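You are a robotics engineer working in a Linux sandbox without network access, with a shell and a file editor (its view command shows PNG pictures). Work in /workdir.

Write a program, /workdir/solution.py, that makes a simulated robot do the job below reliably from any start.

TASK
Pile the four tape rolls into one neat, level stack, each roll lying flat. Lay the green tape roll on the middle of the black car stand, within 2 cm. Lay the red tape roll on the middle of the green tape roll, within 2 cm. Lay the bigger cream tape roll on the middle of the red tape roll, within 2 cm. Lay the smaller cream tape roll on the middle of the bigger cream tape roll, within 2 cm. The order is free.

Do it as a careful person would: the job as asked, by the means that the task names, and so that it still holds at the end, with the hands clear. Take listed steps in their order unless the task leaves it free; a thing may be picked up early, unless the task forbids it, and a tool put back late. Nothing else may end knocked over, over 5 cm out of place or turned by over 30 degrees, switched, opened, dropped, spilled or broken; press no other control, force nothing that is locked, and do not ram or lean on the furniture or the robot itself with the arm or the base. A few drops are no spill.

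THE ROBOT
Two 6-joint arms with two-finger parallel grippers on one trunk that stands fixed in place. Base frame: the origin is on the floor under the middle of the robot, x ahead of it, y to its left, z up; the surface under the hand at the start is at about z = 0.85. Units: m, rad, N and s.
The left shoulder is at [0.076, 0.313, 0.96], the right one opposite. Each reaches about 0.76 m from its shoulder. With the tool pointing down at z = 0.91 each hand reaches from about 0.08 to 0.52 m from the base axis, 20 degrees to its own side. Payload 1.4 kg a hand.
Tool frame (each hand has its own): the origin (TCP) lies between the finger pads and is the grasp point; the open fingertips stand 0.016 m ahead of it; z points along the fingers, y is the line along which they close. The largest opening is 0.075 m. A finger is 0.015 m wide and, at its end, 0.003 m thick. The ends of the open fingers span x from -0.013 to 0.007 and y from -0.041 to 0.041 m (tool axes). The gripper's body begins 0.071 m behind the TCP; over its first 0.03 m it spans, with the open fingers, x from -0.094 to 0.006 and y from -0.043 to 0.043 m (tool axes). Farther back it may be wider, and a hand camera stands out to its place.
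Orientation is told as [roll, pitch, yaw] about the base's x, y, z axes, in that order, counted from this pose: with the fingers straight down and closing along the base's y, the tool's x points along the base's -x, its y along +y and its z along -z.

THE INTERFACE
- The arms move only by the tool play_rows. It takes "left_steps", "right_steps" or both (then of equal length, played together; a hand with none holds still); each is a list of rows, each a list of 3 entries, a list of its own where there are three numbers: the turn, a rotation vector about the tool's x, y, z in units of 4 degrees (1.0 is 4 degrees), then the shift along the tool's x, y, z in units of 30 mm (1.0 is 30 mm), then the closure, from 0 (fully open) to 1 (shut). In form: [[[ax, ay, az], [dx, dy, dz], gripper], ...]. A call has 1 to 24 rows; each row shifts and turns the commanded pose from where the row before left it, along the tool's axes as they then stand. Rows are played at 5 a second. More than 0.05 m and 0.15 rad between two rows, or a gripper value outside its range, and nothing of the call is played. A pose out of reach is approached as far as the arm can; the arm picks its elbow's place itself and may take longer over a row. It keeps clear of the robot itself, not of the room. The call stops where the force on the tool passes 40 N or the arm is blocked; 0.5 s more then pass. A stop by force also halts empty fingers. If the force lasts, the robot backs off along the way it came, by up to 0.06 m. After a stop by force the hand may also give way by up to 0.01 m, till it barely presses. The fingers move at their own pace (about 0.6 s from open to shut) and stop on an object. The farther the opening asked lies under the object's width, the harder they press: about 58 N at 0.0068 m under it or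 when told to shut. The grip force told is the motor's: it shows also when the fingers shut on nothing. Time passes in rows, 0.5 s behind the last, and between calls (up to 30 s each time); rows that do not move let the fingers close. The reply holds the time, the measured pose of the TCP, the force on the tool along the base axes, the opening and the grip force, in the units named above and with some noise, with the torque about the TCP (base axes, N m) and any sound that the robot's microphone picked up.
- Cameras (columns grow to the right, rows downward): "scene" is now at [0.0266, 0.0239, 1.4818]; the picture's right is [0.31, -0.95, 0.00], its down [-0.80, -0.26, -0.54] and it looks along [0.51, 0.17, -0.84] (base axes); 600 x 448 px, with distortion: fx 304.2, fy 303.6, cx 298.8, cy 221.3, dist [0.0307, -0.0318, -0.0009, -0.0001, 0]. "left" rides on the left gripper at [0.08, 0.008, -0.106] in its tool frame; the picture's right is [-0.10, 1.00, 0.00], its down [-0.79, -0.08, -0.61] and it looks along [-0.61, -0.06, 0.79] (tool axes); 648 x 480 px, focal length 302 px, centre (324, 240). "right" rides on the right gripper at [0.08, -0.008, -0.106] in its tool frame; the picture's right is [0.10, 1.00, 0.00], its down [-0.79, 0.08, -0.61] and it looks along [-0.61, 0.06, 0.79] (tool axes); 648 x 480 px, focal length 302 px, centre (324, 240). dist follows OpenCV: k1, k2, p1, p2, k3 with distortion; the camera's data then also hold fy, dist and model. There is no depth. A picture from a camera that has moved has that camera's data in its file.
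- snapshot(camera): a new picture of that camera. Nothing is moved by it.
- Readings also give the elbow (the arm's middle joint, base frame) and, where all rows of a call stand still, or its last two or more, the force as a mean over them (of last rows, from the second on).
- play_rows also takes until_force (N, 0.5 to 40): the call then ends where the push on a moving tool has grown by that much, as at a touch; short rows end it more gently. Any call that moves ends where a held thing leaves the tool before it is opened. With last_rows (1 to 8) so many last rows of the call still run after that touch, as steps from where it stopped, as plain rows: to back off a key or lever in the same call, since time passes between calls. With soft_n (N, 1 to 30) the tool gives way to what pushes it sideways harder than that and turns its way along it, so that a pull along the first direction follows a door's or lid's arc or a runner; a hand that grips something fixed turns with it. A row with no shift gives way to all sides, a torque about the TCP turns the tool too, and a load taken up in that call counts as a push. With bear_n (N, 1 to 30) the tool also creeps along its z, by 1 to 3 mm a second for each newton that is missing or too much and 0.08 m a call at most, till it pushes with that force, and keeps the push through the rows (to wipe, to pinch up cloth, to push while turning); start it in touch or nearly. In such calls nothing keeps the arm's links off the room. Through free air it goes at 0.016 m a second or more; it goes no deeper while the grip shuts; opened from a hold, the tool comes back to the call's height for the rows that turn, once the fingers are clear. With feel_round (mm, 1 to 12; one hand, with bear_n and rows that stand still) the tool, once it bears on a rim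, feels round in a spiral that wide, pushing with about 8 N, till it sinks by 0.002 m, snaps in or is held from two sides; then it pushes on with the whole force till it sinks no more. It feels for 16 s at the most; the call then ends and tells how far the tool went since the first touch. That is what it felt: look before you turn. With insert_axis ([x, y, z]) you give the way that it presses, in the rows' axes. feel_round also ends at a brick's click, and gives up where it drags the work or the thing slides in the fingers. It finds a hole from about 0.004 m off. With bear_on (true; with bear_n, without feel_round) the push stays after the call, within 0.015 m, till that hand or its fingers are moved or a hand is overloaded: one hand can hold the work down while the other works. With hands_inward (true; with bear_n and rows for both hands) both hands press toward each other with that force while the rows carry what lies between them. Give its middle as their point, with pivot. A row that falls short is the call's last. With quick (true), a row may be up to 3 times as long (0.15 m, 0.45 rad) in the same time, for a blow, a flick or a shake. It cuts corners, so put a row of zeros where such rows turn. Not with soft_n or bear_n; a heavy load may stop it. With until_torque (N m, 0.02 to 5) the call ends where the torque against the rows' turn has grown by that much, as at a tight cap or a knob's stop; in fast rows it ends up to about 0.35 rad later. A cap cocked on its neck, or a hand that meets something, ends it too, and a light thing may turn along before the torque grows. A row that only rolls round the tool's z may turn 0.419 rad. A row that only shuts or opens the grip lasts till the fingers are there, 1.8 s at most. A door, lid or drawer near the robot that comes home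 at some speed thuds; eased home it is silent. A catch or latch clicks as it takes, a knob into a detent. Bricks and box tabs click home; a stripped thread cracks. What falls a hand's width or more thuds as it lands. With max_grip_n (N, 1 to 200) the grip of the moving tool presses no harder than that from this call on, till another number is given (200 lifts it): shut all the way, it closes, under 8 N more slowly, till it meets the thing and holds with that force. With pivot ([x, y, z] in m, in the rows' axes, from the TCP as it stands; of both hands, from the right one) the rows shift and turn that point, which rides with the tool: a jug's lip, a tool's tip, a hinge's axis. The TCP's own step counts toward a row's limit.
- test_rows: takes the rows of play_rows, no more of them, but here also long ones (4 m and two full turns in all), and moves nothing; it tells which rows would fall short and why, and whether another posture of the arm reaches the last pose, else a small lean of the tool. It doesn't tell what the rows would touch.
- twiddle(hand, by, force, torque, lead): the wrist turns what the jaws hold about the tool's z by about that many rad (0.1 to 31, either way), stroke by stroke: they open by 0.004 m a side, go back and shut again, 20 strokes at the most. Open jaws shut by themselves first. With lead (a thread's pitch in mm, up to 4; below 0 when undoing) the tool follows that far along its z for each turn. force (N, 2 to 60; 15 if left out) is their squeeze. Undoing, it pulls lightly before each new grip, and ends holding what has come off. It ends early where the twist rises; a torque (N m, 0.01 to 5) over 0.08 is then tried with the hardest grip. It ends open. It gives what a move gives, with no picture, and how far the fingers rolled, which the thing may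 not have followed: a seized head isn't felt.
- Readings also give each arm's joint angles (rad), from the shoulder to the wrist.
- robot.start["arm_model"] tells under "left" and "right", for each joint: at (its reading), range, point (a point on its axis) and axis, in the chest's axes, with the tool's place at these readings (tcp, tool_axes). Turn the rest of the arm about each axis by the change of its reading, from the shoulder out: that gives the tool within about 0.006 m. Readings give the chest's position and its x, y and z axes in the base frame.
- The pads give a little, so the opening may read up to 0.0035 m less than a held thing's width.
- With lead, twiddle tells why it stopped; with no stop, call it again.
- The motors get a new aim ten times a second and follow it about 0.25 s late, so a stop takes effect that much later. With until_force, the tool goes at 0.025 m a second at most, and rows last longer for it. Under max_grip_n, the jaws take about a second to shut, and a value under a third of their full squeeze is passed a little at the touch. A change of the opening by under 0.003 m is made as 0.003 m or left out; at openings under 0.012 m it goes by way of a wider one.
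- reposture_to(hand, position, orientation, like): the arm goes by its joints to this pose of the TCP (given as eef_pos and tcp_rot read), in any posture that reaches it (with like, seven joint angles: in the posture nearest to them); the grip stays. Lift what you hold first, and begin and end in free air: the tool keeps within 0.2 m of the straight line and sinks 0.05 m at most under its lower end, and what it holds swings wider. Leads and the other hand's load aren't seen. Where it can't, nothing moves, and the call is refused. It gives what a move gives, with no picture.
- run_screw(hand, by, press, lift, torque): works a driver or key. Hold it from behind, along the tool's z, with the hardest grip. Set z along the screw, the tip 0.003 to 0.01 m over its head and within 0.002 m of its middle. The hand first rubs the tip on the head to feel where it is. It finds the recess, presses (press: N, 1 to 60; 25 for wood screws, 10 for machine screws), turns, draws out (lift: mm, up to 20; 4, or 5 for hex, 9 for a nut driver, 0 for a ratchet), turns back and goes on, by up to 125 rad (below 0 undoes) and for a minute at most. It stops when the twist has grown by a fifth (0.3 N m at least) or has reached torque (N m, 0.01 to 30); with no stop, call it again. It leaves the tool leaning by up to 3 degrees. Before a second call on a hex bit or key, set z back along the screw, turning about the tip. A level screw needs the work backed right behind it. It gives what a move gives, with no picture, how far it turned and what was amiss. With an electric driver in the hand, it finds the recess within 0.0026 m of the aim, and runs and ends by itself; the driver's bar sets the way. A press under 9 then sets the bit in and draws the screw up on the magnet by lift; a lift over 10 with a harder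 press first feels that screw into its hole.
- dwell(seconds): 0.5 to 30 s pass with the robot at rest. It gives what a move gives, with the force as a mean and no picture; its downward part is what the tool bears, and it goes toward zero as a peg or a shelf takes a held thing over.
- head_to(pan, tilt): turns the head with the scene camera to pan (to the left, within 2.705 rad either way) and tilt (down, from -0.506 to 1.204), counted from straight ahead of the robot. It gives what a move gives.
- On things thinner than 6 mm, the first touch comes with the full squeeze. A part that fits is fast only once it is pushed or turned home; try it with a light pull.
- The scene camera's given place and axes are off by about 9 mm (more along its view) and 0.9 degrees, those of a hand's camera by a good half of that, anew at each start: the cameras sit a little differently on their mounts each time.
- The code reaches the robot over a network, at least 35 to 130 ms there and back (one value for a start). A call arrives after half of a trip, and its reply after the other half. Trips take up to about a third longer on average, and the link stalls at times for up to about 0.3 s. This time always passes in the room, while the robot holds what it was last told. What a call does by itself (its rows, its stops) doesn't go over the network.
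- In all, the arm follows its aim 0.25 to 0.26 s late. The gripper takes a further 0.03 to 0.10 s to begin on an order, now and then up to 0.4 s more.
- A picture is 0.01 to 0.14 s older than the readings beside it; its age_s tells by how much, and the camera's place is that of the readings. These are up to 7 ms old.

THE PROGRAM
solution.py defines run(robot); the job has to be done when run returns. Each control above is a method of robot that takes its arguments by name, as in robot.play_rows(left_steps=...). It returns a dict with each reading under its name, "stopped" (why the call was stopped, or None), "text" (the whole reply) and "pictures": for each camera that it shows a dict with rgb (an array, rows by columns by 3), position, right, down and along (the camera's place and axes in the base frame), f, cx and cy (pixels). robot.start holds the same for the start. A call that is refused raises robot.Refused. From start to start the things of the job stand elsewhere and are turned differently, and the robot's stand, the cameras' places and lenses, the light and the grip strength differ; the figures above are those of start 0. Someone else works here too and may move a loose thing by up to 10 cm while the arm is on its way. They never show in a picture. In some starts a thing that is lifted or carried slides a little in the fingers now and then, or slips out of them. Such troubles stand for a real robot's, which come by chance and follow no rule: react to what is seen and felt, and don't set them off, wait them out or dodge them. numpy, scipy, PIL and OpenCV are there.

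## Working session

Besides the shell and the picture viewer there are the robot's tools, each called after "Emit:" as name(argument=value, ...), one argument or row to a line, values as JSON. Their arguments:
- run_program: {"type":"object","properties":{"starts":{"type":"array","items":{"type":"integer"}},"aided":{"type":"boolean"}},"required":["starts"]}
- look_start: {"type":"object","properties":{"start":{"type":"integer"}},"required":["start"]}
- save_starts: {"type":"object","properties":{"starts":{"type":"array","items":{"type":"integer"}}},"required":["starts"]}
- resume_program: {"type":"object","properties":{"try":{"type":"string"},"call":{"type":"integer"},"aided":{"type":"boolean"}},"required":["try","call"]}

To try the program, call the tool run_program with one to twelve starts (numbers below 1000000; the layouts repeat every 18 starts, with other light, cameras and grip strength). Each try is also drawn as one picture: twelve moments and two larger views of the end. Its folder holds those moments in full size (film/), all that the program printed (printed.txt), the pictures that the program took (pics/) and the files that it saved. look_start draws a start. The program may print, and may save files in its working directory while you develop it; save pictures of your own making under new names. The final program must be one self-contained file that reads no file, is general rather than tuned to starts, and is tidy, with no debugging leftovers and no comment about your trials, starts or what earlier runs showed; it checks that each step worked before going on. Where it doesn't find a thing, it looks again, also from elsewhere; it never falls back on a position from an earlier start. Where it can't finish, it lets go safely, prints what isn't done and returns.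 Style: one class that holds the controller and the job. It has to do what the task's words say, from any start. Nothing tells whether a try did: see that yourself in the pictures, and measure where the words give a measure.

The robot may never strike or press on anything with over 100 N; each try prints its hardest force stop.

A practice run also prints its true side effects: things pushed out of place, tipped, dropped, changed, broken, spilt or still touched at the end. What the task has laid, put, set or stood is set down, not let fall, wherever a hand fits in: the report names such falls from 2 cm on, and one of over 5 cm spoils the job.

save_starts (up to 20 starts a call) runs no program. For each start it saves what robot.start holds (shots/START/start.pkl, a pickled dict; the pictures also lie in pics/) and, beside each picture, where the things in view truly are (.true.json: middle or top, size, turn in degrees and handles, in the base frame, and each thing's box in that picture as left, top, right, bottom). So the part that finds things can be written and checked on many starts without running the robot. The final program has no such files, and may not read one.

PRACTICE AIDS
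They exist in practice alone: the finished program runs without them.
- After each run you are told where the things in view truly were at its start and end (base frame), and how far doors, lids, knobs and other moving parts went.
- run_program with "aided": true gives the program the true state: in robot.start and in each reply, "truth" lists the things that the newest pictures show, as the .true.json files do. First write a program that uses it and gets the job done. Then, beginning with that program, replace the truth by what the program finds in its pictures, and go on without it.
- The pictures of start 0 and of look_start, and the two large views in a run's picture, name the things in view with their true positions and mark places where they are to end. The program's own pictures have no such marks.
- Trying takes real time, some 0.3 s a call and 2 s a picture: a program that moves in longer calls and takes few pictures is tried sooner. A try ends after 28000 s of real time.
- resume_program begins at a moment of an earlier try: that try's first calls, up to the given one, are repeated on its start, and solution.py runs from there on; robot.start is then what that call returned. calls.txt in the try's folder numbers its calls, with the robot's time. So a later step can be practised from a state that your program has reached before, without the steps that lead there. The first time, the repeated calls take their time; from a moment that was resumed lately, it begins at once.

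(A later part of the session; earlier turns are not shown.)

```bash
cd /workdir && sed -n 900,1383p solution.py
```

```text
        starts, found = self.search(view, name, places, STAND_TURNS if name == STAND else FLAT, on_bench), []
        if name in self.fallen:
            raised = places + UP * (ROLLS[name]["radius"] - ROLLS[name]["height"] / 2)
            starts += self.search(view, name, raised, RIM_TURNS, on_bench)
        for start in starts:
            if view["side"] and name == STAND:
                thing = self.fit(view, start, 0.012, 0.04, (16, 13, 10, 8) + REACHES)
                thing["score"] = self.stand_scores(view, thing["at"][None], thing["pose"], on_bench)[0]
            elif view["side"]:
                thing = self.fit(view, start, 0.012, 0.05)
            elif name == STAND:
                thing = self.fit(self.behind(view, self.stacked_on(start)), start, [0.01, 0.01, 0.001], 0.002)
            else:
                thing = self.fit(view, start, [0.01, 0.01, 0.0005], 0.002, (3, 2.5, 2, 2))
            merit = thing["score"] + thing["support"]
            least_shown = 0.6 if view["side"] and on_bench else 0.2
            if thing["support"] > 0.55 and thing["shown"] > least_shown and merit > 0.93:
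                found.append(dict(thing, merit=merit, rough=not view["side"]))
        return found

    def stacked_on(self, stand):
        return [dict(name=name, at=stand["at"] + offset, pose=np.eye(3), rough=True)
                for name, offset in zip(ORDER, self.stack)]

    @staticmethod
    def best(found):
        return max(found, key=lambda thing: thing["merit"], default=None)

    def find_near(self, view, name, middle, reach):
        """Find a thing around where it is expected. A hand's camera also judges its height."""
        heights = around(0.016, 0.008) if view["side"] else [0.0]
        offsets = around(reach, self.search_step(name))
        return self.best(self.matches(view, name, middle + grid(offsets, offsets, heights)))

    @staticmethod
    def search_step(name):
        return 0.007 if name == STAND else 0.002 if ROLLS[name]["tint"] == "cream" else 0.004

    def find_anywhere(self, view, name, layers=0, others=()):
        """Find a thing on the bench, the stand or a layer of the stack, but not where the hands missed it."""
        step = self.search_step(name)
        height = STAND_HEIGHT if name == STAND else ROLLS[name]["height"] / 2
        places = grid(np.arange(*WORK_AREA[0], step), np.arange(*WORK_AREA[1], step), [BENCH_Z + height])
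        distances = np.linalg.norm(np.abs(places[:, :2]) - ARM_AXIS[:2], axis=1)
        places = places[distances < (FARTHEST_STAND if name == STAND else FARTHEST_ROLL)]
        found = self.matches(self.behind(view, [self.things[other] for other in others]), name, places, True)
        if name != STAND:
            stand, (length, width) = self.things[STAND], STAND_PLATES[0][:2]
            places = [stand["at"] + grid(around(length, step), around(width, step), [height]) @ stand["pose"].T]
            if layers:
                top = self.things[ORDER[layers - 1]]
                places.append(self.seat(name, top) + grid(around(0.024, step), around(0.024, step), [0.0]))
            found += self.matches(view, name, np.vstack(places))
        for thing in found:
            thing["doubts"] = sum(other == name and np.linalg.norm(at - thing["at"]) < 0.02
                                  for other, at in self.false_leads)
            thing["merit"] -= 0.4 * thing["doubts"]
        return self.best([dict(thing, rough=True) for thing in found if thing["doubts"] < 2])

    def missing(self, seen):
        """What the next step needs and hasn't been seen, or None."""
        height = len(self.stack)
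        needed = [STAND] + ORDER[max(height - 1, 0):height + (not self.held)]
        return next((name for name in needed if name not in seen), None)

    def survey(self):
        """Look over the bench with the hands out of the way, till the next step's things are found."""
        for side in SIDES:
            self.park(side)
        seen = set()
        for pan, tilt in HEAD_VIEWS:
            if np.abs(np.subtract(self.state["head pan, tilt"], (pan, tilt))).max() > 0.03:
                self.robot.head_to(pan=pan, tilt=tilt)
                self.state = self.robot.dwell(seconds=0.5)
            view = self.look("scene")
            if self.scene_shifts:
                view["position"] = view["position"] + np.median(self.scene_shifts, axis=0)
            self.bare_spots = self.find_bare_spots(view)
            seen |= self.read_scene(view)
            self.lost -= seen
            if not self.missing(seen):
                return
        # What is hidden from the head is sought by a hand, first where it was last seen.
        seen |= set(self.things) - self.lost
        if self.stack and self.missing(seen) == ORDER[len(self.stack) - 1]:
            self.unstack()
            seen.update(ORDER[:len(self.stack)])
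        while self.missing(seen):
            seen.add(self.search_with_hands(self.missing(seen)))
            seen.update(ORDER[:len(self.stack)])

    def unstack(self):
        self.stack.pop()
        self.fallen.add(ORDER[len(self.stack)])
        print(f"The {ORDER[len(self.stack)]} is no longer seen in its place.")

    def read_scene(self, view):
        """Bring the things' places and the stack's height up to date; gives the names seen."""
        stand = self.find_anywhere(view, STAND)
        if not stand:
            return set()
        self.note(stand)
        seen = {STAND}
        while self.stack:
            laid = ORDER[:len(self.stack)]
            if self.in_place(view, self.things[laid[-1]]):
                seen.update(laid)
                break
            if not self.find_anywhere(view, laid[-1], len(laid) - 1, [STAND] + laid):
                break
            self.unstack()
        for name in ORDER[len(self.stack):]:
            if self.held and name == self.held["name"]:
                continue
            thing = self.find_anywhere(view, name, len(self.stack), seen.union(ORDER[:len(self.stack)]))
            if thing:
                self.note(thing)
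                seen.add(name)
        return seen

    def note(self, thing):
        """Keep a thing's place; the stand takes the stack along."""
        riding = self.stacked_on(thing) if thing["name"] == STAND else []
        self.things.update({each["name"]: each for each in [thing] + riding})

    def in_place(self, view, top):
        """Whether the stack's top roll is seen where it was laid, or the next one lies on it."""
        thing = self.find_near(view, top["name"], top["at"], 0.012)
        if thing:
            return apart(thing["at"], top["at"]) < 0.013
        return not self.held and any(self.find_near(view, name, self.seat(name, top), 0.024)
                                     for name in ORDER[len(self.stack):][:1])

    def find_bare_spots(self, view):
        spots = grid(np.arange(0.36, 0.58, 0.03), around(0.36, 0.03), [BENCH_Z])
        patch = grid(around(0.048, 0.008), around(0.048, 0.008), [0.0])
        light = np.nan_to_num(self.probe(view, "light", spots[:, None] + patch))
        return spots[light.min(1) > 0.6]

    def search_with_hands(self, name):
        """Look from above with the hands' cameras for what the scene camera doesn't show."""
        for side in SIDES:
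            for spot in () if self.held and self.held["side"] == side else SEARCH_SPOTS:
                thing = self.find_anywhere(self.look_from(side, spot), name, len(self.stack))
                if thing:
                    self.note(thing)
                    self.lost.discard(name)
                    self.park(side)
                    return name
            self.park(side)
        self.false_leads.clear()
        raise RuntimeError(f"the {name} is not to be seen")

    def sight(self, view, name, reach=None, level=True):
        """Measure a known thing with a hand's camera.

        With a reach it is searched for; without, it has just been measured from nearby. The stand
        is searched for in any case, as its straight edges also fit fairly well in wrong places.
        """
        known = self.things[name]
        thing = None if reach else self.fit(view, known, 0.004, 0.012)
        if thing and thing["support"] < 0.6:
            thing = None
        if not thing or name == STAND:
            sunk = ROLLS[name]["radius"] - ROLLS[name]["height"] / 2 if on_rim(known) else 0.0
            found = self.find_near(view, name, known["at"] - sunk * UP, reach or 0.028)
            if found and (not thing or found["support"] > thing["support"] + 0.05):
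                thing = found
        if not thing:
            self.lost.add(name)
            if known.get("rough"):
                self.false_leads.append((name, known["at"]))
            raise RuntimeError(f"the {name} is not where it was")
        if level:
            self.level_by(view, thing)
        if known.get("rough") and apart(thing["at"], known["at"]) < 0.035:
            self.learn_scene_shift((thing["at"] - known["at"]) * [1, 1, 0])
        self.things[name] = dict(thing, rough=False)
        return self.things[name]

    def level_by(self, view, thing):
        """Learn the wrist's error from a thing that lies flat, as its axis shows what is up."""
        hand = self.hands[view["side"]]
        if slant(thing) < np.radians(9.0):
            upright = turn_between(thing["pose"][:, 2], UP)
            hand["lean"] = squared_up(view["read_tool"].T @ upright @ view["tool"])
            self.seat_camera(view)
            thing.update(at=view["tcp"] + upright @ (thing["at"] - view["tcp"]), pose=upright @ thing["pose"])

    def learn_scene_shift(self, miss):
        """Move the scene camera, and all that only it has seen, toward what a hand saw."""
        before = np.median(self.scene_shifts, axis=0) if self.scene_shifts else np.zeros(3)
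        self.scene_shifts.append(before + miss)
        for thing in self.things.values():
            if thing.get("rough"):
                thing["at"] = thing["at"] + np.median(self.scene_shifts, axis=0) - before

    def sight_held(self, view):
        """Measure how the roll sits in the fingers; gives it as a thing in the base frame."""
        held, tcp, tool = self.held, view["tcp"], view["tool"]
        squeezed = max(1 - (view["gap"] + PAD_GIVE) / (2 * ROLLS[held["name"]]["radius"]), 0.0)
        start = dict(name=held["name"], at=tcp + tool @ held["at"], pose=tool @ held["pose"],
                     squash=np.eye(3) - squeezed * np.outer(tool[:, 1], tool[:, 1]))
        thing = self.fit_held(view, start, 0.003, 0.04)
        if thing["merit"] < 0.7:
            slides = grid([-0.006, 0.0, 0.006, 0.012], [-0.004, 0.0, 0.005, 0.01], around(0.25, 0.25))
            slid = self.best([self.fit_held(view, dict(start, at=start["at"] + tool @ [x, 0.0, z],
                                                       pose=turn(tool[:, 1] * angle) @ start["pose"]), 0.005, 0.1)
                              for x, z, angle in slides])
            if slid["merit"] > thing["merit"] + 0.07:
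                thing = slid
        if thing["merit"] < 0.4:
            raise RuntimeError(f"the {held['name']} can't be made out in the fingers")
        held.update(at=tool.T @ (thing["at"] - tcp), pose=tool.T @ thing["pose"])
        return thing

    def fit_held(self, view, start, spread, tilt_spread):
        """A fit of the held roll with a merit that asks for many edges and for the roll's tint.

        Seen from the side a roll is a plain box, like many a thing in the background.
        """
        thing, roll = self.fit(view, start, spread, tilt_spread), ROLLS[start["name"]]
        ring = self.rings(view, thing["at"][None], thing["pose"])
        wall = np.hstack([ring(roll["radius"], share * roll["height"], np.linspace(-1, 1, 7))
                          for share in (-0.25, 0.0, 0.25)])
        tint = ramp(self.average(self.probe(view, roll["tint"], wall), 0.5)[0], 0.2, 0.5)
        return dict(thing, merit=tint * thing["support"] * thing["edges"] / (thing["edges"] + 20))

    # ------------------------------------------------------------------ taking a roll

    def pick(self, name):
        """Take a roll; gives False where it first had to be tipped over or drawn nearer."""
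        side, axes = self.plan_pick(name, SIDES)
        try:
            return self.grasp(side, name, axes)
        except RuntimeError:
            if name in self.things and not self.held:
                self.failed_ways.append((self.things[name]["at"], heading_of(axes)))
            raise

    def grasp(self, side, name, axes):
        self.set_gap(side, self.opening(name))
        for spot in SEARCH_SPOTS:
            if not self.hands[side]["mount_shifts"]:
                self.look_from(side, spot)

        def goal(standoff):
            return self.hover(side, self.grip_point(name, self.things[name]["at"], axes), axes, standoff)

        def too_far():
            position = self.grip_point(name, self.things[name]["at"], axes)
            return self.posture(side, position, axes)[0] < LEAST_REACH + 0.001

        for _ in range(3):
            expected = self.things[name]["at"]
            self.travel(side, self.lookout(side, *goal(0.0)))
            thing = self.sight(self.look(side), name, 0.045)
            axes = self.plan_pick(name, [side])[1]
            if apart(thing["at"], expected) < 0.025:
                break
        if on_rim(thing):
            self.tip_over(side, name, axes)
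            return False
        height = ROLLS[name]["height"]
        if not too_far():
            self.travel(side, goal(height + 0.03))
        for standoff, tolerance in ((height + 0.006, 0.003), (0.0, 0.0025)):
            for _ in range(4):
                if too_far() and standoff:
                    axes = self.plan_pick(name, [side])[1]
                if too_far():
                    self.drag_nearer(side, name)
                    return False
                self.nudge(side, *goal(standoff))
                view = self.look(side)
                thing = self.sight(view, name)
                if np.linalg.norm(goal(standoff)[0] - view["tcp"]) < tolerance:
                    break
        if np.linalg.norm(view["tcp"] - self.grip_point(name, thing["at"], axes)) > 0.008:
            raise RuntimeError(f"the fingers don't get round the {name}")
        self.set_gap(side, 0.0)
        if abs(self.gap(side) - 2 * ROLLS[name]["radius"] + 0.002) > 0.006:
            self.set_gap(side, self.opening(name))
            raise RuntimeError(f"the grasp missed the {name}")
        tool = view["tool"]
        self.held = dict(side=side, name=name, troubles=0, pose=tool.T @ thing["pose"],
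                         at=tool.T @ (thing["at"] - view["tcp"]) * [1, 0, 1])
        self.withdraw(side, 0.04)
        self.sight_held(self.look(side))
        return True

    def drag_nearer(self, side, name):
        """Slide a roll toward the arm under the shut fingertips, which reach farther than a grasp."""
        bearing = self.bearing(side, self.things[name]["at"])
        way = -DRAG_WAY * np.array([np.cos(bearing), np.sin(bearing), 0.0])
        self.stroke(side, name, [(tool_axes(bearing, DRAG_TILT) @ turn(UP * sign * DRAG_ROLL), -0.005 * UP, way)
                                 for sign in (-1, 1)])

    def tip_over(self, side, name, axes):
        """Lay down a roll that stands on its rim, by a rising push on its face.

        It is best pushed away, with the fingers leant so far that only their tips touch it.
        """
        roll, axis = ROLLS[name], unit(self.things[name]["pose"][:, 2] * [1, 1, 0])
        away = axis if axis @ axes[:, 2] > 0 else -axis
        behind, below = roll["height"] / 2 + 0.016, roll["radius"] / 2 + 0.01
        pushes = (tool_axes(heading_of(axes), PUSH_TILT), away), (axes, -away)
        self.stroke(side, name, [(tool, -behind * along - below * UP,
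                                  (behind + 0.022) * along + roll["radius"] * UP) for tool, along in pushes])

    def stroke(self, side, name, choices):
        """Bring the shut fingertips down at a roll and draw them along, in the first way that has room.

        A choice holds the tool's axes, the tips' first place counted from the roll's top, and their way.
        """
        others = [thing for other, thing in self.things.items() if other != name]

        def goal(axes, offset, rise=0.0):
            corner = min((axes @ (FINGER_TIP * [1, sign, 1]) for sign in (-1, 1)), key=lambda point: point[2])
            top = np.r_[self.things[name]["at"][:2], top_of(self.things[name])]
            return self.hover(side, top + offset - corner, axes, rise)

        def room(axes, offset, way):
            return min(self.clearance(side, *goal(axes, offset + share * way), others, 0.0) for share in (0, 2))

        axes, offset, way = max(choices, key=lambda choice: min(room(*choice), 0.02))
        if self.pose(side)[0][2] < top_of(self.things[name]) + 0.04:
            self.withdraw(side, 0.045)
        self.set_gap(side, 0.0)
        level = offset * [1, 1, 0]
        self.travel(side, self.lookout(side, *goal(axes, level, -0.015)))
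        self.sight(self.look(side), name, 0.03)
        self.move(side, goal(axes, level, 0.03), step=0.02)
        for rise in (0.018, 0.008, 0.008):
            self.nudge(side, *goal(axes, level, rise))
            self.sight(self.look(side), name)
        for share in (0.0, 0.25, 0.5, 0.75, 1.0):
            self.nudge(side, *goal(axes, offset + share * way), rounds=1)
        self.withdraw(side, 0.05)

    # ------------------------------------------------------------------ laying it down

    def carrying_pose(self, middle, heading):
        """The tool's pose that holds the roll level with its middle at a place."""
        normal = self.held["pose"][:, 2]
        axes = tool_axes(heading, np.arctan2(-normal[0], -normal[2]))
        axes = turn_between(axes @ normal, UP) @ axes
        return middle - axes @ self.held["at"], axes

    def place(self, aside=False):
        """Lay the held roll on the stack, or on the bench if it has to be taken anew."""
        side, name = self.held["side"], self.held["name"]
        spot, heading = self.plan_place(side, name, aside)
        if spot is None:
            self.lay_on_stack(side, name, heading)
        else:
            self.travel(side, self.hover(side, *self.carrying_pose(spot, heading), 0.05))
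            self.lower_to_touch(side, *self.carrying_pose(spot + 0.02 * UP, heading))
            self.let_go()

    def lay_on_stack(self, side, name, heading):
        below = self.support_of(name)["name"]

        def goal(standoff):
            return self.hover(side, *self.carrying_pose(self.seat(name, self.things[below]), heading), standoff)

        def measure(reach=None):
            view = self.look(side)
            roll = self.sight_held(view)
            self.sight(self.behind(view, [roll]), below, reach)
            return view["tcp"]

        for _ in range(3):
            expected = self.things[below]["at"]
            self.travel(side, goal(0.045))
            measure(0.045)
            if apart(self.things[below]["at"], expected) < 0.025:
                break
        for standoff, tolerance in ((0.022, 0.004), (0.007, 0.0015)):
            for _ in range(4):
                self.nudge(side, *goal(standoff))
                tcp = measure()
                if apart(goal(standoff)[0], tcp) < tolerance:
                    break
        if apart(tcp, self.carrying_pose(self.seat(name, self.things[below]), heading)[0]) > 0.008:
            raise RuntimeError(f"the {side} arm doesn't bring the {name} over the stack")
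        for _ in range(4):
            start, aimed = tcp[2], self.hands[side]["aim"][0][2]
            self.nudge(side, *goal(-0.001), rounds=1)
            tcp = self.pose(side)[0]
            above = tcp[2] - goal(0.0)[0][2]
            if above < 0.0035 or above < 0.006 and start - tcp[2] < 0.001:
                break
        if above > 0.008:
            raise RuntimeError(f"the {name} doesn't get down onto the {below}")
        self.ease_off(side, aimed - self.hands[side]["aim"][0][2] - (start - tcp[2]))
        self.let_go()
        self.check_laid(side, name)

    def lower_to_touch(self, side, position, axes):
        """From a pose, go down in short steps till the hand no longer follows."""
        self.move(side, (position, axes), step=0.015)
        heights = []
        for depth in np.arange(1, 18) * 0.003:
            self.move(side, (position - depth * UP, axes), step=0.015)
            heights.append(self.read_pose(side)[0][2])
            if len(heights) > 3 and heights[-3] - heights[-1] < 0.0015:
                break
        self.ease_off(side, 0.005)

    def ease_off(self, side, depth):
        """Take back the part of a descent that the hand didn't follow, so that it stops pressing."""
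        position, axes = self.hands[side]["aim"]
        if depth > 0.002:
            self.play(side, [(position + depth * UP, axes)] * 2)

    def let_go(self):
        side, name = self.held["side"], self.held["name"]
        position, axes = self.pose(side)
        self.things[name] = dict(name=name, at=position + axes @ self.held["at"], pose=np.eye(3))
        self.held = None
        self.set_gap(side, self.opening(name))
        self.withdraw(side, ROLLS[name]["height"] + 0.025)

    def check_laid(self, side, name):
        """Count the roll as stacked if the hand's camera shows it flat and centred."""
        self.tries[name] += 1
        view, expected, support = self.look(side), self.things[name]["at"], self.support_of(name)
        roll = self.sight(view, name, 0.016, level=False)
        view = self.behind(view, [roll])
        # Little of the support shows, and it may have shifted along with the roll.
        fits = [self.fit(view, dict(support, at=support["at"] + shift), 0.004, 0.012)
                for shift in (0.0, roll["at"] - expected)]
        self.things[support["name"]] = max(fits, key=lambda fitted: fitted["support"])
        support = self.sight(view, support["name"], level=False)
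        miss = roll["at"] - self.seat(name, support)
        if slant(roll) > np.radians(7.0) or abs(miss[2]) > 0.005:
            raise RuntimeError(f"the {name} does not lie flat on the {support['name']}")
        if apart(miss, 0.0) > (0.01 if self.tries[name] == 1 else 0.015):
            raise RuntimeError(f"the {name} lies {1000 * apart(miss, 0.0):.0f} mm off its place")
        base = self.stack[-1] + UP * ROLLS[support["name"]]["height"] / 2 if self.stack else 0.0
        self.stack.append(base + np.r_[miss[:2], ROLLS[name]["height"] / 2])
        print(f"The {name} lies on the {support['name']}, {1000 * apart(miss, 0.0):.0f} mm off its middle.")

    # ------------------------------------------------------------------ the job

    def work_round(self):
        """Look over the bench and move the next roll; gives True once the stack is complete."""
        self.survey()
        if len(self.stack) == len(ORDER):
            return True
        if self.held or self.pick(ORDER[len(self.stack)]):
            self.place(aside=self.held["troubles"] > 1 or self.held["name"] != ORDER[len(self.stack)])
        return False

    def give_up(self):
        """Set down what is held, take the hands away and tell what is left."""
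        for _ in range(3):
            try:
                if self.held:
                    self.place(aside=True)
                for side in SIDES:
                    self.park(side)
                break
            except (RuntimeError, self.robot.Refused) as trouble:
                print(f"Trouble while clearing away: {trouble}.")
        left = [f"laying the {name}" for name in ORDER[len(self.stack):]]
        print(f"Not done: {', '.join(left) or 'the last look at the stack'}.")

    def do_job(self):
        for _ in range(MAX_ROUNDS):
            try:
                if self.work_round():
                    print("The four rolls are stacked on the car stand.")
                    return
            except (RuntimeError, self.robot.Refused) as trouble:
                print(f"Looking again: {trouble}.")
                if self.held:
                    self.held["troubles"] += 1
        self.give_up()


def run(robot):
    TapeStacker(robot).do_job()
```

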